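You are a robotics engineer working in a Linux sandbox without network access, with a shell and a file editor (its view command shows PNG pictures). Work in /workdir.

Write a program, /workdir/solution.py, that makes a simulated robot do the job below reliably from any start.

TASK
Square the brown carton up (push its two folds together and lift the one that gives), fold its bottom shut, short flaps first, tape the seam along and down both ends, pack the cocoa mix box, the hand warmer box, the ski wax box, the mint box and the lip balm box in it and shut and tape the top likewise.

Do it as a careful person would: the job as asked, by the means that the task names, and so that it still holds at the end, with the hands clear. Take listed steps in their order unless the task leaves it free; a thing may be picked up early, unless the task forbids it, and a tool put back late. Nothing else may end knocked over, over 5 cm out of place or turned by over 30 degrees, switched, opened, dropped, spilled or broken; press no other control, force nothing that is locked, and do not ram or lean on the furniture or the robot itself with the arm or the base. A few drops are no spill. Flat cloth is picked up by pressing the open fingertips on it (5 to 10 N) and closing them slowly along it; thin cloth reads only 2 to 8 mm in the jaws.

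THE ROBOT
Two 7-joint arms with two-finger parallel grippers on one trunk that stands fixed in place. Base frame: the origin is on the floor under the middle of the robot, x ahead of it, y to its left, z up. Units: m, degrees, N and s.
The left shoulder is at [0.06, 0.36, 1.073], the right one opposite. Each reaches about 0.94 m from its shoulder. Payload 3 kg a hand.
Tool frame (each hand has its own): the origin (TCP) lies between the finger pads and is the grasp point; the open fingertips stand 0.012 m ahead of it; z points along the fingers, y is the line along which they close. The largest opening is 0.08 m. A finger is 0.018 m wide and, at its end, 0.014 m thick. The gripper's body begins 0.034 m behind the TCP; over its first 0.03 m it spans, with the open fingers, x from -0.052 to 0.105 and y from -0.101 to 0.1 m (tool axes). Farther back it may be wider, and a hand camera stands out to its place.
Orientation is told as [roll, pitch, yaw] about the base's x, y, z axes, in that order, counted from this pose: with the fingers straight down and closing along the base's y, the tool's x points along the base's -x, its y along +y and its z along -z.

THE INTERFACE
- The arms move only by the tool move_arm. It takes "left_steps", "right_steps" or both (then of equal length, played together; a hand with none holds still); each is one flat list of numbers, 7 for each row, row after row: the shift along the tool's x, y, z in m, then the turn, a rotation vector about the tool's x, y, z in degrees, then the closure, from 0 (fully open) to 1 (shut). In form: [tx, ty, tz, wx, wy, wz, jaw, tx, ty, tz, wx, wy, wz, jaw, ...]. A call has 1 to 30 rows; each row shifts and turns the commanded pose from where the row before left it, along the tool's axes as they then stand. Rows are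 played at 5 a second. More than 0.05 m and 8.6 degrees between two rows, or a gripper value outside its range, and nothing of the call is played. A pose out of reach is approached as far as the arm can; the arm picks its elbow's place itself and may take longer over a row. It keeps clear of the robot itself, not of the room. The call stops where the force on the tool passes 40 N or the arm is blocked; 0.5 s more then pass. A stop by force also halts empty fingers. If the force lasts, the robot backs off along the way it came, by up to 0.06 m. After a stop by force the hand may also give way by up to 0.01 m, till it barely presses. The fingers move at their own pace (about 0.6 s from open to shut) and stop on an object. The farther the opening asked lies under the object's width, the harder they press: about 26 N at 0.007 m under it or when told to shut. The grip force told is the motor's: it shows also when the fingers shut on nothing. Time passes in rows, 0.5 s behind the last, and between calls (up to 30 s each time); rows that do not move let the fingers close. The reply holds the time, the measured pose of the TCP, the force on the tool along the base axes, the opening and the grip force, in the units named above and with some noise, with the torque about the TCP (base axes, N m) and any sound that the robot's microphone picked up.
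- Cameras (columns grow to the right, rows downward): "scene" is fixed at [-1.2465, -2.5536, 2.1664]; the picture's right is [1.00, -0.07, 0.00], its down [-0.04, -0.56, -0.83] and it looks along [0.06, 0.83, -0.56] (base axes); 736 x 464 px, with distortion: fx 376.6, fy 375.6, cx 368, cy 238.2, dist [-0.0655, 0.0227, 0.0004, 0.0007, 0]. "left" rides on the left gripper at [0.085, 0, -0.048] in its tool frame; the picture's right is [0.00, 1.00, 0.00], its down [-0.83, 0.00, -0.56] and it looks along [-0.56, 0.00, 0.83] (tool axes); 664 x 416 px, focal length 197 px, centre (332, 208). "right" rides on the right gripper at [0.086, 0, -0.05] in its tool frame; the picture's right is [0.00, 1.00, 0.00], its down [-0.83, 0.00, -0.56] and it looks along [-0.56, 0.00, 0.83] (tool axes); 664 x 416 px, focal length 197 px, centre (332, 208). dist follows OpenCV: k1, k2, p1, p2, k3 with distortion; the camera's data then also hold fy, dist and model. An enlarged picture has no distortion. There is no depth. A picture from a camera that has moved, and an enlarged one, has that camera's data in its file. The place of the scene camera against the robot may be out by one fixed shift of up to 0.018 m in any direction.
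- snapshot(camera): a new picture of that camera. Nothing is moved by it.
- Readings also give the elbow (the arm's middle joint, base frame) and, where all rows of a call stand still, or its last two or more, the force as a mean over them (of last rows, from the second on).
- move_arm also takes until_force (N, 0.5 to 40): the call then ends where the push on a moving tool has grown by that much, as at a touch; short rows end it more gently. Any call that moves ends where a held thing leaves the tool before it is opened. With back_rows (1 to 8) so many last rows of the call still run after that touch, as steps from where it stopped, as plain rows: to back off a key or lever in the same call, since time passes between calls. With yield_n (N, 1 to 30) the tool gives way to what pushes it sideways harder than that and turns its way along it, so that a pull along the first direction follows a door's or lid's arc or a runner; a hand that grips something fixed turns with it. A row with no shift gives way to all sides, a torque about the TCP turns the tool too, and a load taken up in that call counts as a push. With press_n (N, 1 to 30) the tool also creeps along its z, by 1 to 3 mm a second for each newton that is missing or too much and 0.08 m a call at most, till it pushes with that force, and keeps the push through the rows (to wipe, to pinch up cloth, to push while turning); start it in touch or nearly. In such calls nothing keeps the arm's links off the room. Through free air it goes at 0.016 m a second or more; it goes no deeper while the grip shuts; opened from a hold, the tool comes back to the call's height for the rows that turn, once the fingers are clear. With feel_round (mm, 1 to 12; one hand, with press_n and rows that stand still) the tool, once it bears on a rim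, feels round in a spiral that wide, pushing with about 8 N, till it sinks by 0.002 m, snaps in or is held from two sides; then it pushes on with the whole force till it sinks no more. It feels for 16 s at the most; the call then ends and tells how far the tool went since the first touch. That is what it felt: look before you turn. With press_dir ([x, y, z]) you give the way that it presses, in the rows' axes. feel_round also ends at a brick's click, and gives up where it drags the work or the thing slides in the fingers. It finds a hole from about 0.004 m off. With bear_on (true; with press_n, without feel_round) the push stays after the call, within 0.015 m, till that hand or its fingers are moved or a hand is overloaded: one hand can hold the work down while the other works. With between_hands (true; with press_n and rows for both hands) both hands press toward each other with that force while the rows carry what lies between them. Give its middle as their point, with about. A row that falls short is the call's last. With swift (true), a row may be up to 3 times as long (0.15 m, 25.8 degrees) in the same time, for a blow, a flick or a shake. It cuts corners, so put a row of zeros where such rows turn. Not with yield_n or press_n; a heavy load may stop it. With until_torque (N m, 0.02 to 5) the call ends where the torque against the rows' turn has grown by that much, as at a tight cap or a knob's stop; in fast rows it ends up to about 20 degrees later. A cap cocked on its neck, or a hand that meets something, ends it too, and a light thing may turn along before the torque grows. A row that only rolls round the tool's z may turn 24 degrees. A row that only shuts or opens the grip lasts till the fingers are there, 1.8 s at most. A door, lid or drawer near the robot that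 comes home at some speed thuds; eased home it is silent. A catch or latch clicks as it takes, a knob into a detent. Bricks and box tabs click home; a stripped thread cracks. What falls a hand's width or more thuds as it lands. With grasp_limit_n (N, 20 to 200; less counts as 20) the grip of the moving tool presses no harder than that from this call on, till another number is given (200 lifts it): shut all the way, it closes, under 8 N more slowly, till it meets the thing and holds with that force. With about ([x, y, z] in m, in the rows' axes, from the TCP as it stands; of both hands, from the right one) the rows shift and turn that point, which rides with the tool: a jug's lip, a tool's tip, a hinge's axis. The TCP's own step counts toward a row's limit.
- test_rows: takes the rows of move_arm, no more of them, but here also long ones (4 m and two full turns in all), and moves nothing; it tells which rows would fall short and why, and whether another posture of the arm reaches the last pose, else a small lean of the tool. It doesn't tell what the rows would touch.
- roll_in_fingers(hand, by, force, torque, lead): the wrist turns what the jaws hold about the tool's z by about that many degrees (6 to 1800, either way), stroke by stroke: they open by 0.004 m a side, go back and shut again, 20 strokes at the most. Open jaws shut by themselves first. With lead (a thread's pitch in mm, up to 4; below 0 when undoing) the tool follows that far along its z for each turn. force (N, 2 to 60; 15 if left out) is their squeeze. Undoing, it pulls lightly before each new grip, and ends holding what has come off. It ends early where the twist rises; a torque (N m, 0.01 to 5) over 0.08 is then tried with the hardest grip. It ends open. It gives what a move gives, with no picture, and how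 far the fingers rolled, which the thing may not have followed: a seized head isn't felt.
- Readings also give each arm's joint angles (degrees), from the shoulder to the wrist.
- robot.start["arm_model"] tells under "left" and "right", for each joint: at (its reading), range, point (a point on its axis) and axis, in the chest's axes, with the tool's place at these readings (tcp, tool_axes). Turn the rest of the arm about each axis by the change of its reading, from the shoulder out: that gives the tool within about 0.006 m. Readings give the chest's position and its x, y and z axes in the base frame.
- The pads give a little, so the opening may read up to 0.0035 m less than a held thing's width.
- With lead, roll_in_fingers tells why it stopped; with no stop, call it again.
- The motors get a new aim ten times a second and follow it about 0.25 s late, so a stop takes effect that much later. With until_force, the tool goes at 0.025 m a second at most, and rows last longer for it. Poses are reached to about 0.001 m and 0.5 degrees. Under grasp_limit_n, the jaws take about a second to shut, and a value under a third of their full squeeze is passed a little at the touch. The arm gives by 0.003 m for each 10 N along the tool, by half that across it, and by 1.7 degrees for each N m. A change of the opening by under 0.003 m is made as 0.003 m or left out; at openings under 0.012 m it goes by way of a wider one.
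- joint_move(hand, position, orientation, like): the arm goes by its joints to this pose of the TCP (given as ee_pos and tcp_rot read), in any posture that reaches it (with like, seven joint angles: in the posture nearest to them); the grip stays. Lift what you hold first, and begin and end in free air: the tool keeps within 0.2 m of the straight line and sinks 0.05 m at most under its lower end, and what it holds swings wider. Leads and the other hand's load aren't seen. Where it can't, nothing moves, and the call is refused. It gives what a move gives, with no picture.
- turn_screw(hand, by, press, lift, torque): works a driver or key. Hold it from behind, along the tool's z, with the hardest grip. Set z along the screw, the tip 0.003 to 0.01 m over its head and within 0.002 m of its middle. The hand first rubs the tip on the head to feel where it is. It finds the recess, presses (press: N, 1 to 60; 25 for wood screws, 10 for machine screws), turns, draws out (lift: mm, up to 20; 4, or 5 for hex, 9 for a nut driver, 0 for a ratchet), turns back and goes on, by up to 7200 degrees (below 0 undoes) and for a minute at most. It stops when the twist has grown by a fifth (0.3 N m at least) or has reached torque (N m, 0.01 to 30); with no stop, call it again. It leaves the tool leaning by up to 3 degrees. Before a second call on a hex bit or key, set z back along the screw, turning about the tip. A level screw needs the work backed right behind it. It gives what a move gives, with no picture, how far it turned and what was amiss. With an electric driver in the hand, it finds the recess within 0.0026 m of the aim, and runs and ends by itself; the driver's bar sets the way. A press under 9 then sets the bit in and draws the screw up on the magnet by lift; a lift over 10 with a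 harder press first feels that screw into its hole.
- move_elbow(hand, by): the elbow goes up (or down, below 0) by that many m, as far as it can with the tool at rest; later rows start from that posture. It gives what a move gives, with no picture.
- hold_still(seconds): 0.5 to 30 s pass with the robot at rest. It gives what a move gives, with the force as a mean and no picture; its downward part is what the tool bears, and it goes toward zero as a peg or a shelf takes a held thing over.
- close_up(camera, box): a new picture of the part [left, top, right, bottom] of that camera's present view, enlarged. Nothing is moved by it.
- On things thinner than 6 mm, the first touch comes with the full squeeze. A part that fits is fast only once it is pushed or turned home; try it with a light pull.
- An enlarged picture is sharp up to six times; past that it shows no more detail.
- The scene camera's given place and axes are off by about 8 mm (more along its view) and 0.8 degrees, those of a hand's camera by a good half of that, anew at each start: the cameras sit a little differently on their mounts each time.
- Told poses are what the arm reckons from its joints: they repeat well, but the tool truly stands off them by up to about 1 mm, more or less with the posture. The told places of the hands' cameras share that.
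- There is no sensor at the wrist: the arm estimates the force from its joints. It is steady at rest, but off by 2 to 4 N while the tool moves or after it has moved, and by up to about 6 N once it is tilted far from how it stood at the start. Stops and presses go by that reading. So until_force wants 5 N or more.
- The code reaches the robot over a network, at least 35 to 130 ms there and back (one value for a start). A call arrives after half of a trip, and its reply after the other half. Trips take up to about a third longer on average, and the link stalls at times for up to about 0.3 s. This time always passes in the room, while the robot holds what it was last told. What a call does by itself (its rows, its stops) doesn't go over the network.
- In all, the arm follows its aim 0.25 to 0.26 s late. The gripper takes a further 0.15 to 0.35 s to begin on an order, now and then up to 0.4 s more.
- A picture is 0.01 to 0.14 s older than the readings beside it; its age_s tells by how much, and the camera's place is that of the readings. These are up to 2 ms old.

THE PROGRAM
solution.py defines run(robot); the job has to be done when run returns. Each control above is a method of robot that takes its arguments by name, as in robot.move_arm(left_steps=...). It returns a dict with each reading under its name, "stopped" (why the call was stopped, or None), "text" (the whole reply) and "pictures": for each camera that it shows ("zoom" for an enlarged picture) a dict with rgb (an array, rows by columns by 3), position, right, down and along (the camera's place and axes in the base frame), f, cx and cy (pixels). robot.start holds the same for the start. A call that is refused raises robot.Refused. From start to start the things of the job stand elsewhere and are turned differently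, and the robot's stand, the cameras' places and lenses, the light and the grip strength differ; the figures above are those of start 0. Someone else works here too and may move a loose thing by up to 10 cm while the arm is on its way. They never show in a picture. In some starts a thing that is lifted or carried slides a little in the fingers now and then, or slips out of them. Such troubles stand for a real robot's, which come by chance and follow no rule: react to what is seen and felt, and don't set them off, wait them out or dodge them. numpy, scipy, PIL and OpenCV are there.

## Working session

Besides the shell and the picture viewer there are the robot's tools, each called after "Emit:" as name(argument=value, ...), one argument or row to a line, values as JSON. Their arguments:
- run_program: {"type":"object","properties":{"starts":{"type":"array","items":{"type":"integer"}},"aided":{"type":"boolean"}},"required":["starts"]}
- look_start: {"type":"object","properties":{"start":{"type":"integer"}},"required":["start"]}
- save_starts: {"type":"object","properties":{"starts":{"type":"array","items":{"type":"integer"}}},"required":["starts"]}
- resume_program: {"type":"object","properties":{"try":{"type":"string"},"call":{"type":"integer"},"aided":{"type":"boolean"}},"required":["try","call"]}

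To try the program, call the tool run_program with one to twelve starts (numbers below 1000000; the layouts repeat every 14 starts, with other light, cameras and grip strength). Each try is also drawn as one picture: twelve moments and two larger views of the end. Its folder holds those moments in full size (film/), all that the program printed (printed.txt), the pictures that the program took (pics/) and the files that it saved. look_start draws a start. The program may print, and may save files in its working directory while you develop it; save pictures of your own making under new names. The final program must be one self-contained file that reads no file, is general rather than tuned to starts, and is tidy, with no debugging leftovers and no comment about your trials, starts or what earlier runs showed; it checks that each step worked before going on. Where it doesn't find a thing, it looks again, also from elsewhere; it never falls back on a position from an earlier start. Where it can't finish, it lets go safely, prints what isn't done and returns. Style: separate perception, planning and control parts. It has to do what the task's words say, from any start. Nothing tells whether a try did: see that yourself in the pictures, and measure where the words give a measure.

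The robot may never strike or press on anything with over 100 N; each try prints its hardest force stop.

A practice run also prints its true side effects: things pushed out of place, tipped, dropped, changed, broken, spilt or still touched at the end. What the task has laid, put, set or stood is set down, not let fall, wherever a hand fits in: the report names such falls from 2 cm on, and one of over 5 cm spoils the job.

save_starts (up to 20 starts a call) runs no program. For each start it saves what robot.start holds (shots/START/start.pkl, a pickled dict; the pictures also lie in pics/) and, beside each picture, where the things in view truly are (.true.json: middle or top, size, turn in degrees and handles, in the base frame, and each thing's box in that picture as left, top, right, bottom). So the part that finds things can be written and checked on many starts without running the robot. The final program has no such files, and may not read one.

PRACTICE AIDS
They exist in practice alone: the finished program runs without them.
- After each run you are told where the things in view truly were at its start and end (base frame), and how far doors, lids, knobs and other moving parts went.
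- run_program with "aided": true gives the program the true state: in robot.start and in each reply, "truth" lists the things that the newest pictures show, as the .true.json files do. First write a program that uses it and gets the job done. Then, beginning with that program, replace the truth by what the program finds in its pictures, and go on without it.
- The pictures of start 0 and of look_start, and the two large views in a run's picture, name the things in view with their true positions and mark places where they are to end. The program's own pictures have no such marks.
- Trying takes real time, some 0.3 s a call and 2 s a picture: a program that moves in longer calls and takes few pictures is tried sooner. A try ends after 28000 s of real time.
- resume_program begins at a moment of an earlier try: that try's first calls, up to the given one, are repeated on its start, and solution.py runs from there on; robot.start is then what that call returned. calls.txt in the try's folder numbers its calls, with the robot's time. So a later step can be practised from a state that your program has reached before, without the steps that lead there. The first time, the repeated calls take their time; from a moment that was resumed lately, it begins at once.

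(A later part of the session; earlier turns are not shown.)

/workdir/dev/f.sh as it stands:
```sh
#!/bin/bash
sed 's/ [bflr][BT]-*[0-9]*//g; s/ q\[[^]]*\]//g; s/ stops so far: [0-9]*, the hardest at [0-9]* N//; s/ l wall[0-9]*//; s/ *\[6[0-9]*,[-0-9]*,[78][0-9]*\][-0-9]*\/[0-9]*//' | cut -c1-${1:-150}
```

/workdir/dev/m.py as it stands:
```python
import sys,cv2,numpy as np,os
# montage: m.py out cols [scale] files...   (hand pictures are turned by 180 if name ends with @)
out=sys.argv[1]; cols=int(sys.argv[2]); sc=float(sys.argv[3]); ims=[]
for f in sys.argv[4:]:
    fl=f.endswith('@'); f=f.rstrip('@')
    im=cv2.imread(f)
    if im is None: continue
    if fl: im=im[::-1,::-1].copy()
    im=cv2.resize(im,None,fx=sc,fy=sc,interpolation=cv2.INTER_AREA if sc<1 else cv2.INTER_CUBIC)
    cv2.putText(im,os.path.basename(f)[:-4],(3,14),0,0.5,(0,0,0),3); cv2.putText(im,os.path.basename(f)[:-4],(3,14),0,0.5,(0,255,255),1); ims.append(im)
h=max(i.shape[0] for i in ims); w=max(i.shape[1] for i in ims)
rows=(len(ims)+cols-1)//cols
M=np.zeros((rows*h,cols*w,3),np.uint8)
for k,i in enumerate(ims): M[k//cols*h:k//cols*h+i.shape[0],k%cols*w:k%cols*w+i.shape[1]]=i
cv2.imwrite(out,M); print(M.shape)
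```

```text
truly, parts that move: brown carton back bottom flap turns from 90 (shut) to 0 (open) degrees: 0 at the start, -123.3 to 90.3 on the way, 90 at the end; brown carton back wall turns from 90 (shut) to 0 (open) degrees: 178 at the start, 45 to 178 on the way, 90.1 at the end; brown carton left bottom flap turns from 90 (shut) to 0 (open) degrees: 0 at the start, 0 to 100.8 on the way, 89.7 at the end; brown carton front bottom flap turns from 90 (shut) to 0 (open) degrees: 0 at the start, -119.6 to 90.4 on the way, 90 at the end; brown carton back top flap turns from 90 (shut) to 0 (open) degrees: 0 at the start, -125 to 90.3 on the way, 90.3 at the end; brown carton left wall turns from 90 (shut) to 0 (open) degrees: 2 at the start, 2 to 135 on the way, 89.9 at the end; brown carton front top flap turns from 90 (shut) to 0 (open) degrees: 0 at the start, -119.9 to 90.5 on the way, 90.3 at the end; brown carton left top flap turns from 90 (shut) to 0 (open) degrees: 0 at the start, 0 to 101.9 on the way, 90 at the end

start 4004: the program ran to its end; ended at 996 s after 437 calls; force stops 0; side effects: cocoa mix box was let fall 2 cm into its place; ski wax box was let fall 2 cm into its place; picture: runs/093_start4004/film.png
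truly, at the start (base frame, m): cocoa mix box middle [0.782, 0.184, 0.758], turned -2.0 degrees; brown carton inside top [0.693, 0.007, 0.818], turned -111.0 degrees; hand warmer box middle [0.761, 0.281, 0.758], turned 7.0 degrees; ski wax box middle [0.648, 0.172, 0.754], turned 171.0 degrees; mint box middle [0.682, -0.379, 0.752], turned -148.0 degrees; lip balm box middle [0.856, -0.367, 0.751], turned 16.0 degrees; brown carton back bottom flap middle [0.597, -0.116, 0.751], turned to 0.0 degrees (shut 90.0, open 0.0); brown carton back wall middle [0.68, -0.149, 0.751], turned to 178.0 degrees (shut 90.0, open 0.0); brown carton left bottom flap middle [0.668, 0.054, 0.748], turned to 0.0 degrees (shut 90.0, open 0.0); brown carton back top flap middle [0.762, -0.181, 0.751], turned to 0.0 degrees (shut 90.0, open 0.0); brown carton front bottom flap middle [0.652, 0.023, 0.742], turned to 0.0 degrees (shut 90.0, open 0.0); brown carton left wall middle [0.747, 0.023, 0.748], turned to 2.0 degrees (shut 90.0, open 0.0); brown carton front top flap middle [0.817, -0.042, 0.742], turned to 0.0 degrees (shut 90.0, open 0.0)
truly, at the end (base frame, m): brown carton middle [0.685, 0.017, 0.792], turned -14.0 degrees; red tape gun middle [0.74, -0.51, 0.769], turned 6.0 degrees; brown carton back top flap middle [0.658, -0.096, 0.843], turned to 90.3 degrees (shut 90.0, open 0.0); brown carton front top flap middle [0.676, -0.021, 0.843], turned to 90.3 degrees (shut 90.0, open 0.0); brown carton left top flap middle [0.596, -0.041, 0.839], turned to 90.0 degrees (shut 90.0, open 0.0); brown carton back wall middle [0.649, -0.133, 0.792], turned to 90.1 degrees (shut 90.0, open 0.0); brown carton left wall middle [0.558, -0.032, 0.792], turned to 89.9 degrees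 (shut 90.0, open 0.0); brown carton right top flap middle [0.739, -0.076, 0.839], turned to 90.0 degrees (shut 90.0, open 0.0)
truly, parts that move: brown carton back bottom flap turns from 90 (shut) to 0 (open) degrees: 0 at the start, -122.3 to 90.3 on the way, 90 at the end; brown carton back wall turns from 90 (shut) to 0 (open) degrees: 178 at the start, 45 to 178 on the way, 90.1 at the end; brown carton left bottom flap turns from 90 (shut) to 0 (open) degrees: 0 at the start, 0 to 101.1 on the way, 89.7 at the end; brown carton back top flap turns from 90 (shut) to 0 (open) degrees: 0 at the start, -122.1 to 90.3 on the way, 90.3 at the end; brown carton front bottom flap turns from 90 (shut) to 0 (open) degrees: 0 at the start, -123.9 to 90.5 on the way, 90 at the end; brown carton left wall turns from 90 (shut) to 0 (open) degrees: 2 at the start, 2 to 135 on the way, 89.9 at the end; brown carton front top flap turns from 90 (shut) to 0 (open) degrees: 0 at the start, -122.5 to 90.5 on the way, 90.3 at the end; brown carton left top flap turns from 90 (shut) to 0 (open) degrees: 0 at the start, 0 to 102.6 on the way, 90 at the end

start 4005: the program ran to its end; ended at 919 s after 420 calls; force stops 0; side effects: ski wax box was let fall 2 cm into its place; picture: runs/093_start4005/film.png
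truly, at the start (base frame, m): cocoa mix box middle [0.849, 0.264, 0.758], turned -6.0 degrees; brown carton inside top [0.669, -0.079, 0.818], turned -101.0 degrees; hand warmer box middle [0.692, 0.3, 0.758], turned -97.0 degrees; ski wax box middle [0.732, 0.169, 0.754], turned -167.0 degrees; mint box middle [0.666, -0.411, 0.752], turned -19.0 degrees; lip balm box middle [0.867, -0.255, 0.751], turned 98.0 degrees; brown carton back bottom flap middle [0.597, -0.218, 0.751], turned to 0.0 degrees (shut 90.0, open 0.0); brown carton back wall middle [0.685, -0.234, 0.751], turned to 178.0 degrees (shut 90.0, open 0.0); brown carton back top flap middle [0.772, -0.251, 0.751], turned to 0.0 degrees (shut 90.0, open 0.0); brown carton front bottom flap middle [0.625, -0.07, 0.742], turned to 0.0 degrees (shut 90.0, open 0.0); brown carton left bottom flap middle [0.636, -0.037, 0.748], turned to 0.0 degrees (shut 90.0, open 0.0); brown carton left wall middle [0.719, -0.052, 0.748], turned to 2.0 degrees (shut 90.0, open 0.0); brown carton front top flap middle [0.8, -0.103, 0.742], turned to 0.0 degrees (shut 90.0, open 0.0); brown carton left top flap middle [0.803, -0.068, 0.748], turned to 0.0 degrees (shut 90.0, open 0.0); red tape gun middle [0.8, -0.545, 0.769], turned 3.0 degrees
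truly, at the end (base frame, m): brown carton middle [0.677, 0.015, 0.792], turned -16.0 degrees; brown carton back top flap middle [0.649, -0.097, 0.843], turned to 90.3 degrees (shut 90.0, open 0.0); brown carton front top flap middle [0.667, -0.021, 0.843], turned to 90.3 degrees (shut 90.0, open 0.0); brown carton left top flap middle [0.587, -0.038, 0.839], turned to 90.0 degrees (shut 90.0, open 0.0); brown carton back wall middle [0.639, -0.133, 0.792], turned to 91.2 degrees (shut 90.0, open 0.0); brown carton left wall middle [0.55, -0.029, 0.792], turned to 88.8 degrees (shut 90.0, open 0.0); red tape gun middle [0.802, -0.544, 0.769], turned 3.0 degrees; brown carton right top flap middle [0.729, -0.08, 0.839], turned to 90.0 degrees (shut 90.0, open 0.0)
truly, parts that move: brown carton back bottom flap turns from 90 (shut) to 0 (open) degrees: 0 at the start, -126.5 to 90.3 on the way, 90 at the end; brown carton back wall turns from 90 (shut) to 0 (open) degrees: 178 at the start, 45 to 178 on the way, 91.2 at the end; brown carton back top flap turns from 90 (shut) to 0 (open) degrees: 0 at the start, -122.7 to 90.3 on the way, 90.3 at the end; brown carton front bottom flap turns from 90 (shut) to 0 (open) degrees: 0 at the start, -119.2 to 90.4 on the way, 90 at the end; brown carton left bottom flap turns from 90 (shut) to 0 (open) degrees: 0 at the start, 0 to 102.3 on the way, 89.7 at the end; brown carton left wall turns from 90 (shut) to 0 (open) degrees: 2 at the start, 2 to 135 on the way, 88.8 at the end; brown carton front top flap turns from 90 (shut) to 0 (open) degrees: 0 at the start, -121.9 to 90.4 on the way, 90.3 at the end; brown carton left top flap turns from 90 (shut) to 0 (open) degrees: 0 at the start, 0 to 102.3 on the way, 90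 at the end

start 4006: the program ran to its end; ended at 964 s after 430 calls; force stops 0; side effects: ski wax box was let fall 3 cm into its place; picture: runs/093_start4006/film.png
truly, at the start (base frame, m): brown carton middle [0.739, -0.003, 0.742], turned -94.0 degrees; cocoa mix box middle [0.808, 0.173, 0.758], turned 16.0 degrees; brown carton inside top [0.694, 0.0, 0.818], turned -94.0 degrees; hand warmer box middle [0.797, 0.358, 0.758], turned 83.0 degrees; ski wax box middle [0.679, 0.273, 0.754], turned 168.0 degrees; mint box middle [0.651, -0.326, 0.752], turned 24.0 degrees; lip balm box middle [0.773, -0.325, 0.751], turned 139.0 degrees; brown carton back bottom flap middle [0.64, -0.147, 0.751], turned to 0.0 degrees (shut 90.0, open 0.0); brown carton right bottom flap middle [0.642, -0.182, 0.744], turned to -0.0 degrees (shut 90.0, open 0.0); brown carton left bottom flap middle [0.656, 0.037, 0.748], turned to 0.0 degrees (shut 90.0, open 0.0); brown carton front bottom flap middle [0.65, 0.003, 0.742], turned to 0.0 degrees (shut 90.0, open 0.0); brown carton back wall middle [0.729, -0.153, 0.751], turned to 178.0 degrees (shut 90.0, open 0.0); brown carton left wall middle [0.741, 0.032, 0.748], turned to 2.0 degrees (shut 90.0, open 0.0)
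truly, at the end (base frame, m): brown carton middle [0.68, 0.013, 0.792], turned -16.0 degrees; brown carton back top flap middle [0.652, -0.099, 0.843], turned to 90.3 degrees (shut 90.0, open 0.0); brown carton back wall middle [0.642, -0.136, 0.792], turned to 92.0 degrees (shut 90.0, open 0.0); brown carton front top flap middle [0.669, -0.023, 0.843], turned to 90.3 degrees (shut 90.0, open 0.0); brown carton left top flap middle [0.591, -0.039, 0.839], turned to 90.0 degrees (shut 90.0, open 0.0); brown carton left wall middle [0.554, -0.03, 0.792], turned to 88.0 degrees (shut 90.0, open 0.0); brown carton right top flap middle [0.731, -0.083, 0.839], turned to 90.0 degrees (shut 90.0, open 0.0); red tape gun middle [0.841, -0.475, 0.769], turned -11.0 degrees
truly, parts that move: brown carton back bottom flap turns from 90 (shut) to 0 (open) degrees: 0 at the start, -116.7 to 90.3 on the way, 90 at the end; brown carton right bottom flap turns from 90 (shut) to 0 (open) degrees: -0 at the start, -0 to 102.9 on the way, 89.7 at the end; brown carton left bottom flap turns from 90 (shut) to 0 (open) degrees: 0 at the start, 0 to 99.7 on the way, 89.7 at the end; brown carton front bottom flap turns from 90 (shut) to 0 (open) degrees: 0 at the start, -128.6 to 90.4 on the way, 90 at the end; brown carton back wall turns from 90 (shut) to 0 (open) degrees: 178 at the start, 45 to 178 on the way, 92 at the end; brown carton left wall turns from 90 (shut) to 0 (open) degrees: 2 at the start, 2 to 135 on the way, 88 at the end; brown carton back top flap turns from 90 (shut) to 0 (open) degrees: 0 at the start, -123.6 to 90.3 on the way, 90.3 at the end; brown carton left top flap turns from 90 (shut) to 0 (open) degrees: 0 at the start, 0 to 102.5 on the way, 90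 at the end

start 4007: the program ran to its end; ended at 1001 s after 428 calls; force stops 0; side effects: cocoa mix box was let fall 2 cm into its place; picture: runs/093_start4007/film.png
truly, at the start (base frame, m): cocoa mix box middle [0.898, 0.119, 0.758], turned 177.0 degrees; brown carton inside top [0.635, 0.06, 0.818], turned -81.0 degrees; hand warmer box middle [0.858, 0.254, 0.758], turned 3.0 degrees; ski wax box middle [0.712, 0.27, 0.754], turned 112.0 degrees; mint box middle [0.772, -0.265, 0.752], turned 131.0 degrees; lip balm box middle [0.588, -0.274, 0.751], turned -33.0 degrees; brown carton back bottom flap middle [0.615, -0.095, 0.751], turned to 0.0 degrees (shut 90.0, open 0.0); brown carton left bottom flap middle [0.59, 0.088, 0.748], turned to 0.0 degrees (shut 90.0, open 0.0); brown carton back wall middle [0.703, -0.081, 0.751], turned to 178.0 degrees (shut 90.0, open 0.0); brown carton front bottom flap middle [0.591, 0.053, 0.742], turned to 0.0 degrees (shut 90.0, open 0.0); brown carton left wall middle [0.673, 0.102, 0.748], turned to 2.0 degrees (shut 90.0, open 0.0); red tape gun middle [0.743, -0.401, 0.769], turned 2.0 degrees; brown carton back top flap middle [0.791, -0.066, 0.751], turned to 0.0 degrees (shut 90.0, open 0.0); brown carton left top flap middle [0.757, 0.116, 0.748], turned to 0.0 degrees (shut 90.0, open 0.0); brown carton front top flap middle [0.767, 0.082, 0.742], turned to 0.0 degrees (shut 90.0, open 0.0)
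truly, at the end (base frame, m): brown carton middle [0.686, 0.014, 0.792], turned -14.0 degrees; red tape gun middle [0.747, -0.4, 0.769], turned 3.0 degrees; brown carton back top flap middle [0.664, -0.099, 0.843], turned to 90.3 degrees (shut 90.0, open 0.0); brown carton front top flap middle [0.677, -0.023, 0.843], turned to 90.3 degrees (shut 90.0, open 0.0); brown carton back wall middle [0.655, -0.136, 0.792], turned to 92.0 degrees (shut 90.0, open 0.0); brown carton left top flap middle [0.599, -0.042, 0.839], turned to 90.0 degrees (shut 90.0, open 0.0); brown carton left wall middle [0.562, -0.035, 0.792], turned to 88.0 degrees (shut 90.0, open 0.0)
truly, parts that move: brown carton back bottom flap turns from 90 (shut) to 0 (open) degrees: 0 at the start, -123.3 to 90.3 on the way, 90 at the end; brown carton left bottom flap turns from 90 (shut) to 0 (open) degrees: 0 at the start, 0 to 101.4 on the way, 89.7 at the end; brown carton back wall turns from 90 (shut) to 0 (open) degrees: 178 at the start, 45 to 178 on the way, 92 at the end; brown carton front bottom flap turns from 90 (shut) to 0 (open) degrees: 0 at the start, -122.7 to 90.4 on the way, 90 at the end; brown carton left wall turns from 90 (shut) to 0 (open) degrees: 2 at the start, 2 to 135 on the way, 88 at the end; brown carton back top flap turns from 90 (shut) to 0 (open) degrees: 0 at the start, -123.6 to 90.3 on the way, 90.3 at the end; brown carton left top flap turns from 90 (shut) to 0 (open) degrees: 0 at the start, 0 to 102.5 on the way, 90 at the end; brown carton front top flap turns from 90 (shut) to 0 (open) degrees: 0 at the start, -122.7 to 90.4 on the way, 90.3 at the end
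Trying to pack the ski wax box: stopped in row 5 (left hand): the held thing left the tool; the commanded pose is now the measured one.

start 4008: the program ran to its end; ended at 898 s after 400 calls; force stops 0; side effects: cocoa mix box was let fall 2 cm into its place; picture: runs/093_start4008/film.png
truly, at the start (base frame, m): cocoa mix box middle [0.884, 0.185, 0.758], turned 113.0 degrees; brown carton inside top [0.677, -0.023, 0.818], turned -102.0 degrees; hand warmer box middle [0.758, 0.17, 0.758], turned -166.0 degrees; ski wax box middle [0.665, 0.261, 0.754], turned -163.0 degrees; mint box middle [0.653, -0.345, 0.752], turned 127.0 degrees; lip balm box middle [0.859, -0.377, 0.751], turned 153.0 degrees; brown carton back bottom flap middle [0.603, -0.161, 0.751], turned to 0.0 degrees (shut 90.0, open 0.0); brown carton back wall middle [0.69, -0.179, 0.751], turned to 178.0 degrees (shut 90.0, open 0.0); brown carton left bottom flap middle [0.644, 0.019, 0.748], turned to 0.0 degrees (shut 90.0, open 0.0); brown carton front bottom flap middle [0.633, -0.014, 0.742], turned to 0.0 degrees (shut 90.0, open 0.0); brown carton back top flap middle [0.777, -0.197, 0.751], turned to 0.0 degrees (shut 90.0, open 0.0); brown carton left wall middle [0.727, 0.002, 0.748], turned to 2.0 degrees (shut 90.0, open 0.0)
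truly, at the end (base frame, m): brown carton middle [0.689, 0.02, 0.792], turned -15.0 degrees; brown carton left top flap middle [0.6, -0.034, 0.839], turned to 90.0 degrees (shut 90.0, open 0.0); brown carton front top flap middle [0.679, -0.016, 0.843], turned to 90.3 degrees (shut 90.0, open 0.0); brown carton back top flap middle [0.662, -0.092, 0.843], turned to 90.3 degrees (shut 90.0, open 0.0); brown carton back wall middle [0.652, -0.129, 0.792], turned to 91.7 degrees (shut 90.0, open 0.0); brown carton left wall middle [0.563, -0.025, 0.792], turned to 88.3 degrees (shut 90.0, open 0.0); red tape gun middle [0.79, -0.532, 0.769], turned -15.0 degrees; brown carton right top flap middle [0.741, -0.075, 0.839], turned to 90.0 degrees (shut 90.0, open 0.0)
truly, parts that move: brown carton back bottom flap turns from 90 (shut) to 0 (open) degrees: 0 at the start, -120.1 to 90.3 on the way, 90 at the end; brown carton back wall turns from 90 (shut) to 0 (open) degrees: 178 at the start, 45 to 178 on the way, 91.7 at the end; brown carton left bottom flap turns from 90 (shut) to 0 (open) degrees: 0 at the start, 0 to 99 on the way, 89.7 at the end; brown carton front bottom flap turns from 90 (shut) to 0 (open) degrees: 0 at the start, -123 to 90.3 on the way, 90 at the end; brown carton back top flap turns from 90 (shut) to 0 (open) degrees: 0 at the start, -118.2 to 90.3 on the way, 90.3 at the end; brown carton left wall turns from 90 (shut) to 0 (open) degrees: 2 at the start, 2 to 135 on the way, 88.3 at the end; brown carton left top flap turns from 90 (shut) to 0 (open) degrees: 0 at the start, 0 to 102.5 on the way, 90 at the end; brown carton front top flap turns from 90 (shut) to 0 (open) degrees: 0 at the start, -126.1 to 90.4 on the way, 90.3 at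 the end

start 4009: the program ran to its end; ended at 975 s after 427 calls; force stops 0; side effects: ski wax box was let fall 3 cm into its place; picture: runs/093_start4009/film.png
truly, at the start (base frame, m): brown carton middle [0.722, -0.046, 0.742], turned -89.0 degrees; cocoa mix box middle [0.803, 0.141, 0.758], turned 126.0 degrees; brown carton inside top [0.678, -0.047, 0.818], turned -89.0 degrees; hand warmer box middle [0.748, 0.326, 0.758], turned 120.0 degrees; ski wax box middle [0.673, 0.176, 0.754], turned -122.0 degrees; mint box middle [0.762, -0.386, 0.752], turned -169.0 degrees; lip balm box middle [0.857, -0.359, 0.751], turned 71.0 degrees; brown carton back bottom flap middle [0.637, -0.198, 0.751], turned to 0.0 degrees (shut 90.0, open 0.0); brown carton left bottom flap middle [0.637, -0.013, 0.748], turned to 0.0 degrees (shut 90.0, open 0.0); brown carton left wall middle [0.722, -0.011, 0.748], turned to 2.0 degrees (shut 90.0, open 0.0); brown carton front bottom flap middle [0.634, -0.048, 0.742], turned to 0.0 degrees (shut 90.0, open 0.0); brown carton back wall middle [0.725, -0.196, 0.751], turned to 178.0 degrees (shut 90.0, open 0.0); brown carton left top flap middle [0.807, -0.01, 0.748], turned to 0.0 degrees (shut 90.0, open 0.0); brown carton front top flap middle [0.811, -0.045, 0.742], turned to 0.0 degrees (shut 90.0, open 0.0); brown carton back top flap middle [0.814, -0.194, 0.751], turned to 0.0 degrees (shut 90.0, open 0.0)
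truly, at the end (base frame, m): brown carton middle [0.689, 0.013, 0.792], turned -15.0 degrees; red tape gun middle [0.719, -0.543, 0.769], turned 5.0 degrees; brown carton back top flap middle [0.659, -0.099, 0.843], turned to 90.3 degrees (shut 90.0, open 0.0); brown carton back wall middle [0.65, -0.136, 0.792], turned to 90.1 degrees (shut 90.0, open 0.0); brown carton front top flap middle [0.679, -0.024, 0.843], turned to 90.3 degrees (shut 90.0, open 0.0); brown carton left top flap middle [0.598, -0.043, 0.839], turned to 90.0 degrees (shut 90.0, open 0.0); brown carton left wall middle [0.561, -0.033, 0.792], turned to 89.9 degrees (shut 90.0, open 0.0); brown carton right top flap middle [0.74, -0.08, 0.839], turned to 90.0 degrees (shut 90.0, open 0.0)
truly, parts that move: brown carton back bottom flap turns from 90 (shut) to 0 (open) degrees: 0 at the start, -128.2 to 90.3 on the way, 90 at the end; brown carton left bottom flap turns from 90 (shut) to 0 (open) degrees: 0 at the start, 0 to 102.1 on the way, 89.7 at the end; brown carton left wall turns from 90 (shut) to 0 (open) degrees: 2 at the start, 2 to 135 on the way, 89.9 at the end; brown carton front bottom flap turns from 90 (shut) to 0 (open) degrees: 0 at the start, -118.8 to 90.5 on the way, 90 at the end; brown carton back wall turns from 90 (shut) to 0 (open) degrees: 178 at the start, 45 to 178 on the way, 90.1 at the end; brown carton left top flap turns from 90 (shut) to 0 (open) degrees: 0 at the start, 0 to 102.6 on the way, 90 at the end; brown carton front top flap turns from 90 (shut) to 0 (open) degrees: 0 at the start, -121.9 to 90.5 on the way, 90.3 at the end; brown carton back top flap turns from 90 (shut) to 0 (open) degrees: 0 at the start, -124.5 to 90.3 on the way, 90.3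 at the end

start 4010: the program ran to its end; ended at 941 s after 421 calls; force stops 0; side effects: cocoa mix box was let fall 2 cm into its place; ski wax box was let fall 3 cm into its place; picture: runs/093_start4010/film.png
truly, at the start (base frame, m): cocoa mix box middle [0.863, 0.242, 0.758], turned 4.0 degrees; brown carton inside top [0.669, 0.093, 0.818], turned -106.0 degrees; hand warmer box middle [0.724, 0.287, 0.758], turned 5.0 degrees; ski wax box middle [0.594, 0.288, 0.754], turned 97.0 degrees; mint box middle [0.751, -0.291, 0.752], turned 48.0 degrees; lip balm box middle [0.892, -0.193, 0.751], turned -94.0 degrees; brown carton back wall middle [0.67, -0.064, 0.751], turned to 178.0 degrees (shut 90.0, open 0.0); brown carton back bottom flap middle [0.585, -0.039, 0.751], turned to 0.0 degrees (shut 90.0, open 0.0); brown carton back top flap middle [0.756, -0.088, 0.751], turned to 0.0 degrees (shut 90.0, open 0.0); brown carton left bottom flap middle [0.641, 0.138, 0.748], turned to 0.0 degrees (shut 90.0, open 0.0); brown carton front bottom flap middle [0.627, 0.105, 0.742], turned to 0.0 degrees (shut 90.0, open 0.0); red tape gun middle [0.711, -0.431, 0.769], turned 6.0 degrees; brown carton left wall middle [0.722, 0.114, 0.748], turned to 2.0 degrees (shut 90.0, open 0.0); brown carton front top flap middle [0.798, 0.056, 0.742], turned to 0.0 degrees (shut 90.0, open 0.0); brown carton left top flap middle [0.804, 0.09, 0.748], turned to 0.0 degrees (shut 90.0, open 0.0)
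truly, at the end (base frame, m): brown carton middle [0.679, 0.018, 0.792], turned -15.0 degrees; red tape gun middle [0.719, -0.435, 0.769], turned -3.0 degrees; brown carton front top flap middle [0.669, -0.018, 0.843], turned to 90.3 degrees (shut 90.0, open 0.0); brown carton left top flap middle [0.588, -0.037, 0.839], turned to 90.0 degrees (shut 90.0, open 0.0); brown carton back top flap middle [0.649, -0.093, 0.843], turned to 90.3 degrees (shut 90.0, open 0.0); brown carton back wall middle [0.639, -0.13, 0.792], turned to 90.1 degrees (shut 90.0, open 0.0); brown carton left wall middle [0.551, -0.027, 0.792], turned to 89.9 degrees (shut 90.0, open 0.0); brown carton right top flap middle [0.73, -0.075, 0.839], turned to 90.0 degrees (shut 90.0, open 0.0)
truly, parts that move: brown carton back wall turns from 90 (shut) to 0 (open) degrees: 178 at the start, 45 to 178 on the way, 90.1 at the end; brown carton back bottom flap turns from 90 (shut) to 0 (open) degrees: 0 at the start, -119.6 to 90.3 on the way, 90 at the end; brown carton back top flap turns from 90 (shut) to 0 (open) degrees: 0 at the start, -120.1 to 90.3 on the way, 90.3 at the end; brown carton left bottom flap turns from 90 (shut) to 0 (open) degrees: 0 at the start, 0 to 103 on the way, 89.7 at the end; brown carton front bottom flap turns from 90 (shut) to 0 (open) degrees: 0 at the start, -126.2 to 90.4 on the way, 90 at the end; brown carton left wall turns from 90 (shut) to 0 (open) degrees: 2 at the start, 2 to 135 on the way, 89.9 at the end; brown carton front top flap turns from 90 (shut) to 0 (open) degrees: 0 at the start, -125.5 to 90.5 on the way, 90.3 at the end; brown carton left top flap turns from 90 (shut) to 0 (open) degrees: 0 at the start, 0 to 102.6 on the way, 90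 at the end
Trying to pack the hand warmer box: stopped in row 4 (left hand): the held thing left the tool; the commanded pose is now the measured one.

start 4011: the program ran to its end; ended at 448 s after 211 calls; force stops 0; side effects: none; picture: runs/093_start4011/film.png
truly, at the start (base frame, m): brown carton middle [0.708, 0.004, 0.742], turned -108.0 degrees; cocoa mix box middle [0.813, 0.282, 0.758], turned -103.0 degrees; brown carton inside top [0.666, 0.018, 0.818], turned -108.0 degrees; hand warmer box middle [0.639, 0.277, 0.758], turned -156.0 degrees; ski wax box middle [0.701, 0.181, 0.754], turned 1.0 degrees; mint box middle [0.604, -0.312, 0.752], turned 21.0 degrees; lip balm box middle [0.898, -0.24, 0.751], turned -64.0 degrees; brown carton back bottom flap middle [0.577, -0.111, 0.751], turned to 0.0 degrees (shut 90.0, open 0.0); brown carton back wall middle [0.661, -0.138, 0.751], turned to 178.0 degrees (shut 90.0, open 0.0); brown carton back top flap middle [0.746, -0.166, 0.751], turned to 0.0 degrees (shut 90.0, open 0.0); brown carton left bottom flap middle [0.638, 0.064, 0.748], turned to 0.0 degrees (shut 90.0, open 0.0); brown carton front bottom flap middle [0.624, 0.032, 0.742], turned to 0.0 degrees (shut 90.0, open 0.0); brown carton left wall middle [0.719, 0.037, 0.748], turned to 2.0 degrees (shut 90.0, open 0.0); brown carton front top flap middle [0.793, -0.024, 0.742], turned to 0.0 degrees (shut 90.0, open 0.0); brown carton left top flap middle [0.8, 0.011, 0.748], turned to 0.0 degrees (shut 90.0, open 0.0); red tape gun middle [0.744, -0.477, 0.769], turned -12.0 degrees
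truly, at the end (base frame, m): brown carton middle [0.674, 0.015, 0.866], turned 165.0 degrees; cocoa mix box middle [0.813, 0.282, 0.758], turned -103.0 degrees; brown carton inside top [0.654, -0.059, 0.911], turned 165.0 degrees; hand warmer box middle [0.639, 0.277, 0.758], turned -156.0 degrees; ski wax box middle [0.791, 0.175, 0.754], turned 150.0 degrees; mint box middle [0.616, -0.35, 0.752], turned 180.0 degrees; lip balm box middle [0.816, -0.275, 0.751], turned 90.0 degrees; brown carton back bottom flap middle [0.64, -0.11, 0.947], turned to 39.2 degrees (shut 90.0, open 0.0); brown carton front bottom flap middle [0.668, -0.009, 0.947], turned to 39.3 degrees (shut 90.0, open 0.0); brown carton back wall middle [0.634, -0.133, 0.866], turned to 90.1 degrees (shut 90.0, open 0.0); brown carton right bottom flap middle [0.583, -0.04, 0.916], turned to 85.9 degrees (shut 90.0, open 0.0); brown carton right wall middle [0.546, -0.03, 0.866], turned to 89.9 degrees (shut 90.0, open 0.0); brown carton left bottom flap middle [0.725, -0.079, 0.916], turned to 85.9 degrees (shut 90.0, open 0.0); brown carton back top flap middle [0.634, -0.133, 0.778], turned to 1.0 degrees (shut 90.0, open 0.0); brown carton front top flap middle [0.674, 0.014, 0.778], turned to 0.8 degrees (shut 90.0, open 0.0); brown carton right top flap middle [0.546, -0.03, 0.782], turned to 0.0 degrees (shut 90.0, open 0.0)
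truly, parts that move: brown carton back bottom flap turns from 90 (shut) to 0 (open) degrees: 0 at the start, -122.9 to 90.3 on the way, 39.2 at the end; brown carton back wall turns from 90 (shut) to 0 (open) degrees: 178 at the start, 45 to 178 on the way, 90.1 at the end; brown carton back top flap turns from 90 (shut) to 0 (open) degrees: 0 at the start, -2.4 to 5 on the way, 1 at the end; brown carton left bottom flap turns from 90 (shut) to 0 (open) degrees: 0 at the start, 0 to 100.1 on the way, 85.9 at the end; brown carton front bottom flap turns from 90 (shut) to 0 (open) degrees: 0 at the start, -122.2 to 90.4 on the way, 39.3 at the end; brown carton left wall turns from 90 (shut) to 0 (open) degrees: 2 at the start, 2 to 135 on the way, 89.9 at the end; brown carton front top flap turns from 90 (shut) to 0 (open) degrees: 0 at the start, -1 to 0.8 on the way, 0.8 at the end; brown carton left top flap turns from 90 (shut) to 0 (open) degrees: 0 at the start, 0 to 0 on the way, 0 at the end
Trying to tape the bottom: stopped in row 15 (right hand): the held thing left the tool; the commanded pose is now the measured one.
Trying to tape the bottom: the tape gun cannot be handled where it lies.
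Trying to tape the bottom: the tape gun cannot be handled where it lies.
Trying to tape the bottom: the tape gun cannot be handled where it lies.
Trying to tape the bottom: the tape gun cannot be handled where it lies.
Not done: tape the bottom; put the tape gun back from the bottom; tip the carton on its end; stand the carton upright; make room for packing; spread the long top flaps; pack the cocoa mix box; pack the hand warmer box; pack the ski wax box; pack the mint box; pack the lip balm box; fold the short top flaps; fold the long top flaps; tape the top; put the tape gun back from the top.
```

```bash
cd /workdir; sed -n '/== tape the bottom/,$p' runs/093_start4011/log.txt | dev/f.sh 170 | grep -v "see box.*ag0.9[0-9] *$" | head -60
```

```text
== tape the bottom (call 134, t 318.7)
  135 t324.0 approach>travel l[704,68,925]F[0,2,4]w60.4 r[638,-200,926]F[-1,0,-1]w59.0 
   see there [136, 137]: True  
  138 t325.2 approach_carton>approach l[704,68,925]F[0,2,4]w60.4 r[638,-200,926]F[-1,0,-1]w59.0 
  139 t326.6 centre>carry l[696,35,895]F[0,1,4]w60.4 r[646,-167,896]F[-2,-2,1]w59.0 
  140 t328.0 centre>carry l[694,25,895]F[1,4,5]w60.5 r[649,-156,896]F[-3,-3,0]w59.2 
  141 t329.6 centre>carry l[696,25,896]F[5,18,5]w60.5 r[651,-156,896]F[-9,-17,2]w59.2 
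  142 t332.4 centre>carry l[686,31,904]F[5,17,4]w60.5 r[638,-149,903]F[-5,-18,-2]w59.2 
  143 t333.2 centre>carry l[685,31,896]F[5,18,5]w60.5 r[638,-149,896]F[-6,-18,-1]w59.2 
  144 t335.4 centre>carry l[688,49,897]F[0,1,6]w60.4 r[630,-168,897]F[1,1,-2]w59.0 
  145 t336.8 centre>carry l[702,98,946]F[-1,2,4]w60.4 r[617,-217,947]F[0,-1,-1]w59.0 
  146 t341.4 search>travel l[613,118,1090]F[-1,1,0]w80.1 r[568,-220,1090]F[0,-1,0]w80.1 
   see carton [147, 148]: standing[660,-60,740] yaw-15.3 skew-0.1 [39,39,86,87,0,0,0,0] ag0.89  
  149 t344.1 park>travel r[560,-400,1078]F[1,2,-1]w80.1 
  150 t346.5 approach>travel l[587,-41,1033]F[0,1,1]w80.1 
   see there [151]: True  
  152 t347.5 approach_carton>approach l[587,-40,1033]F[0,0,1]w80.1 
  153 t352.3 tape>lay_strip l[588,-40,933]F[1,0,16]w54.2 
  154 t354.2 lay_strip>travel r[568,-280,1089]F[0,-2,-1]w80.1 
   see carton [155, 156]: standing[658,-60,740] yaw-15.2 skew-0.1 [90,90,90,90,0,0,0,0] ag0.98  
  157 t357.7 approach>travel r[700,-488,842]F[1,0,-1]w46.9 
   see gun [158]: tape gun[872,-556,769] yaw-12.0 tilt0 ag0.82  
  159 t358.6 take_gun>approach r[702,-487,843]F[1,0,-2]w46.9 
  160 t361.8 lay_strip>take_gun r[702,-487,767]F[0,0,0]w29.1 
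  161 t363.8 lay_strip>take_gun r[715,-489,768]F[-1,2,-1]w29.1 
  162 t367.0 lay_strip>take_gun r[715,-490,758]F[-2,1,8]w28.9 
  163 t367.8 lay_strip>take_gun r[715,-490,758]F[-1,1,6]w29.1 
  164 t369.0 take_hold>grip r[715,-490,758]F[-1,1,6]w21.9 
  165 t370.1 is_holding>wait  
  166 t371.7 take_gun>take_hold r[715,-489,806]F[0,0,-6]w21.9 
  167 t372.5 tape>lay_strip l[587,-40,933]F[5,-1,16]w54.2 
  168 t375.9 lay_strip>travel r[670,-210,1072]F[0,-2,-5]w21.9 
  169 t378.5 tape_far_wall>guide r[844,-100,1127]F[-1,-1,-5]w21.9 
   see held [170]: tape gun[794,-104,960] yaw-174.3 tilt88 ag0.77 moved[-1,-2,7][0,-2,-1]  
  171 t381.6 tape_far_wall>guide r[864,-105,1029]F[0,-2,-5]w21.9 
  172 t383.0 press_roller>press r[862,-105,1030]F[0,-1,-5]w21.9 
  173 t384.4 press_roller>press r[860,-104,1030]F[0,-2,-5]w21.9 
  174 t385.8 press_roller>press r[859,-104,1030]F[0,-1,-5]w21.9 
  175 t387.2 press_roller>press r[857,-104,1030]F[0,-1,-5]w21.9 
  176 t388.6 press_roller>press r[855,-103,1030]F[1,-1,-5]w21.9 
  177 t390.0 press_roller>press r[853,-103,1029]F[3,-1,-5]w21.9 
  178 t391.4 press_roller>press r[852,-103,1030]F[4,-1,-5]w21.9  heard: rip
  179 t394.8 tape_far_wall>guide r[848,-102,1071]F[4,-2,-6]w22.3  heard: rip, rip
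  180 t398.6 tape_seam>guide r[804,-89,1103]F[1,-1,-1]w0.0  heard: snap, thud stopped in row 15 (right hand): the held thing left the tool; the commanded pose is now the 
TROUBLE tape the bottom stopped in row 15 (right hand): the held thing left the tool; the commanded pose is now the measured one
== recover (call 180)
  181 t399.7 is_holding>wait  
  182 t401.1 recover>draw_off l[586,-41,954]F[2,1,3]w55.4 
  183 t402.7 recover>draw_off l[587,-39,1044]F[2,1,1]w55.1 
  184 t407.1 search>travel l[610,117,1089]F[0,0,0]w80.1 r[566,-218,1090]F[0,-1,-1]w79.7 
   see carton [185, 186]: standing[655,-60,740] yaw-15.6 skew-0.2 [40,40,86,86,0,0,0,0] ag0.89  
  187 t410.5 park>travel l[560,280,1079]F[0,0,-2]w80.1 r[558,-400,1079]F[0,1,0]w79.7 
   see gun [188, 189]: None 5s NOTFOUND 
  190 t417.9 search>travel l[608,118,1090]F[-1,0,0]w80.1 r[564,-219,1090]F[0,0,0]w79.7 
   see gun [191, 192]: tape gun[1047,-244,777] yaw-98.3 tilt4 ag0.16 MOVED 0.357 177 5s 
== tape the bottom (call 192, t 417.9)
  193 t425.4 park>travel l[560,280,1079]F[1,-1,1]w80.1 
TROUBLE tape the bottom the tape gun cannot be handled where it lies
== recover (call 193)
  194 t427.5 search>travel l[608,117,1089]F[-1,1,0]w80.1 r[563,-220,1089]F[0,0,0]w79.7 
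```

```bash
cd /workdir; ls runs/093_start4011/ | tr '\n' ' '; grep "see gun" runs/093_start4011/log.txt | cut -c1-140; python3 dev/m.py v/a.png 2 1.0 runs/093_start4011/s191.png@ runs/093_start4011/s192.png@ runs/093_start4011/s188.png@ runs/093_start4011/s189.png@; ls runs/093_start4011/film
```

```text
calls.txt dev.pkl film film.png log.txt pics printed.txt s002.png s003.png s005.png s006.png s008.png s009.png s011.png s012.png s019.png s027.png s032.png s035.png s037.png s044.png s049.png s053.png s061.png s066.png s068.png s069.png s080.png s081.png s083.png s084.png s094.png s095.png s097.png s098.png s105.png s106.png s108.png s109.png s116.png s117.png s120.png s133.png s134.png s136.png s137.png s147.png s148.png s151.png s155.png s156.png s158.png s170.png s185.png s186.png s188.png s189.png s191.png s192.png s195.png s196.png s198.png s199.png s201.png s202.png s204.png s205.png s207.png s208.png s210.png s211.png solution.py    see gun [11, 12]: tape gun[871,-556,769] yaw-12.0 tilt0 ag0.92  
   see gun [158]: tape gun[872,-556,769] yaw-12.0 tilt0 ag0.82  
   see gun [188, 189]: None 5s NOTFOUND 
   see gun [191, 192]: tape gun[1047,-244,777] yaw-98.3 tilt4 ag0.16 MOVED 0.357 177 5s 
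   see gun [198, 199]: tape gun[1057,-240,766] yaw-93.4 tilt3 ag0.44 MOVED 0.016 7 5s 
   see gun [204, 205]: tape gun[1054,-240,777] yaw-96.6 tilt4 ag0.45 MOVED 0.012 6  
   see gun [210, 211]: tape gun[1054,-240,777] yaw-97.4 tilt4 ag0.47  
(832, 1328, 3)
00_0s.png
01_22s.png
02_57s.png
03_76s.png
04_110s.png
05_134s.png
06_175s.png
07_209s.png
08_260s.png
09_314s.png
10_391s.png
11_448s.png
```

View /workdir/v/a.png

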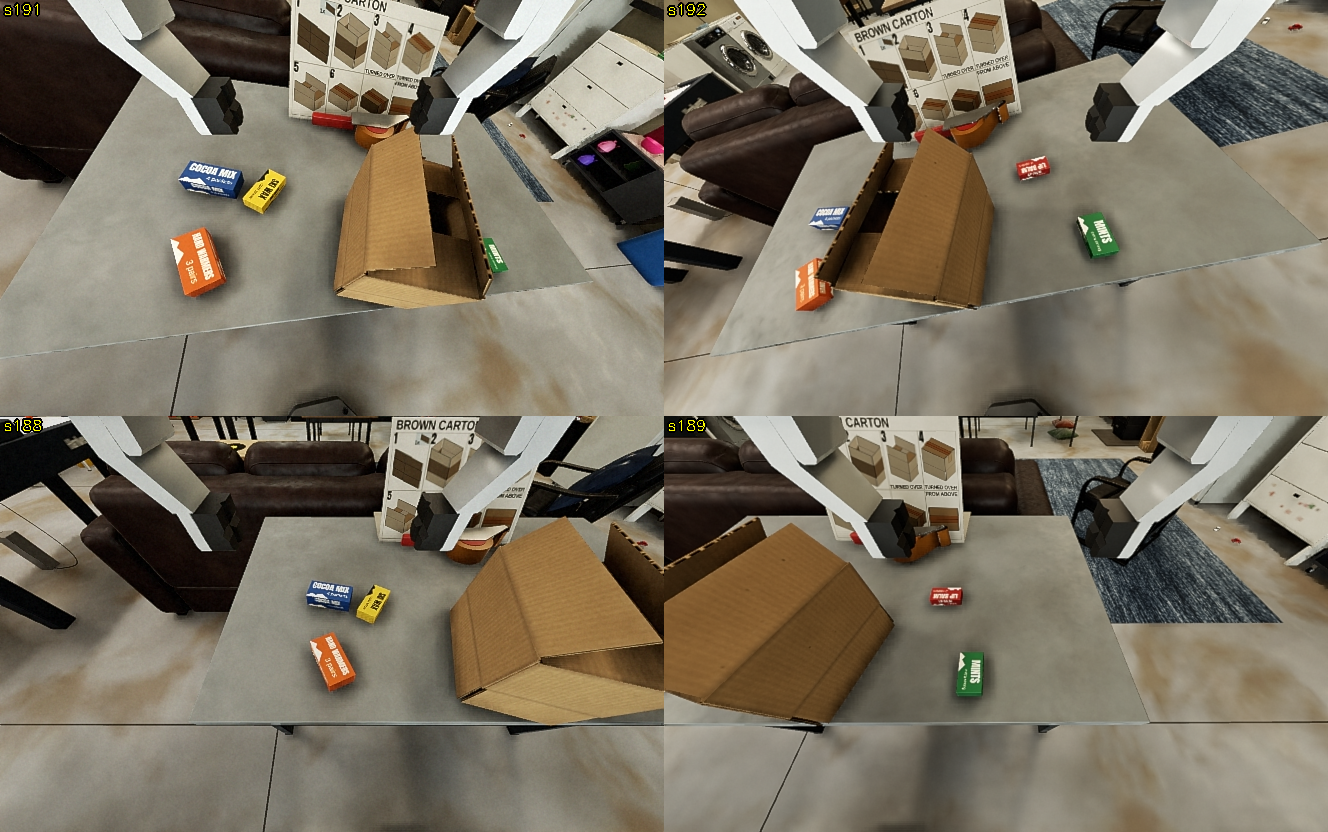

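```bash
cd /workdir; for d in runs/08[2-9]* runs/09[0-3]*; do [ -f $d/printed.txt ] || continue; case $d in *091*|*092*|*090*) continue;; esac; n=$(grep -c "left the tool" $d/printed.txt); nd=$(grep -c "Not done" $d/printed.txt); if [ $n -gt 0 ] || [ $nd -gt 0 ]; then w=""; [ -f $d/log.txt ] && w=$(grep "left the tool" $d/log.txt | grep -v TROUBLE | awk '{print $3}' | tr '\n' ' '); echo "$d fail=$nd $(grep 'left the tool' $d/printed.txt | sed 's/Trying to //; s/:.*//' | tr '\n' ';') $w"; fi; done; ls -d runs/08[2-9]* runs/093* | sed 's/_.*//' | uniq -c
```

```text
runs/086_start1028 fail=0 pack the mint box; take_box>take_hold 
runs/086_start1046 fail=1  
runs/087_start1051 fail=0 make room for the carton;make room for the carton;pack the cocoa mix box; shift>lay_box_down take_box>take_hold approach>travel 
runs/087_start1054 fail=0 pack the cocoa mix box;pack the lip balm box; take_box>take_hold take_box>take_hold 
runs/089_start2003 fail=0 pack the cocoa mix box;tape the top; 
runs/089_start2005 fail=1 pack the ski wax box; 
runs/089_start2006 fail=0 make room for the carton; 
runs/093_start4000 fail=0 pack the cocoa mix box; approach>travel 
runs/093_start4002 fail=0 put the tape gun back from the top; return_gun>travel 
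runs/093_start4007 fail=0 pack the ski wax box; take_box>take_hold 
runs/093_start4010 fail=0 pack the hand warmer box; take_box>take_hold 
runs/093_start4011 fail=1 tape the bottom; tape_seam>guide 
      1 runs/082
      7 runs/086
      6 runs/087
      1 runs/088
     10 runs/089
     12 runs/093
```

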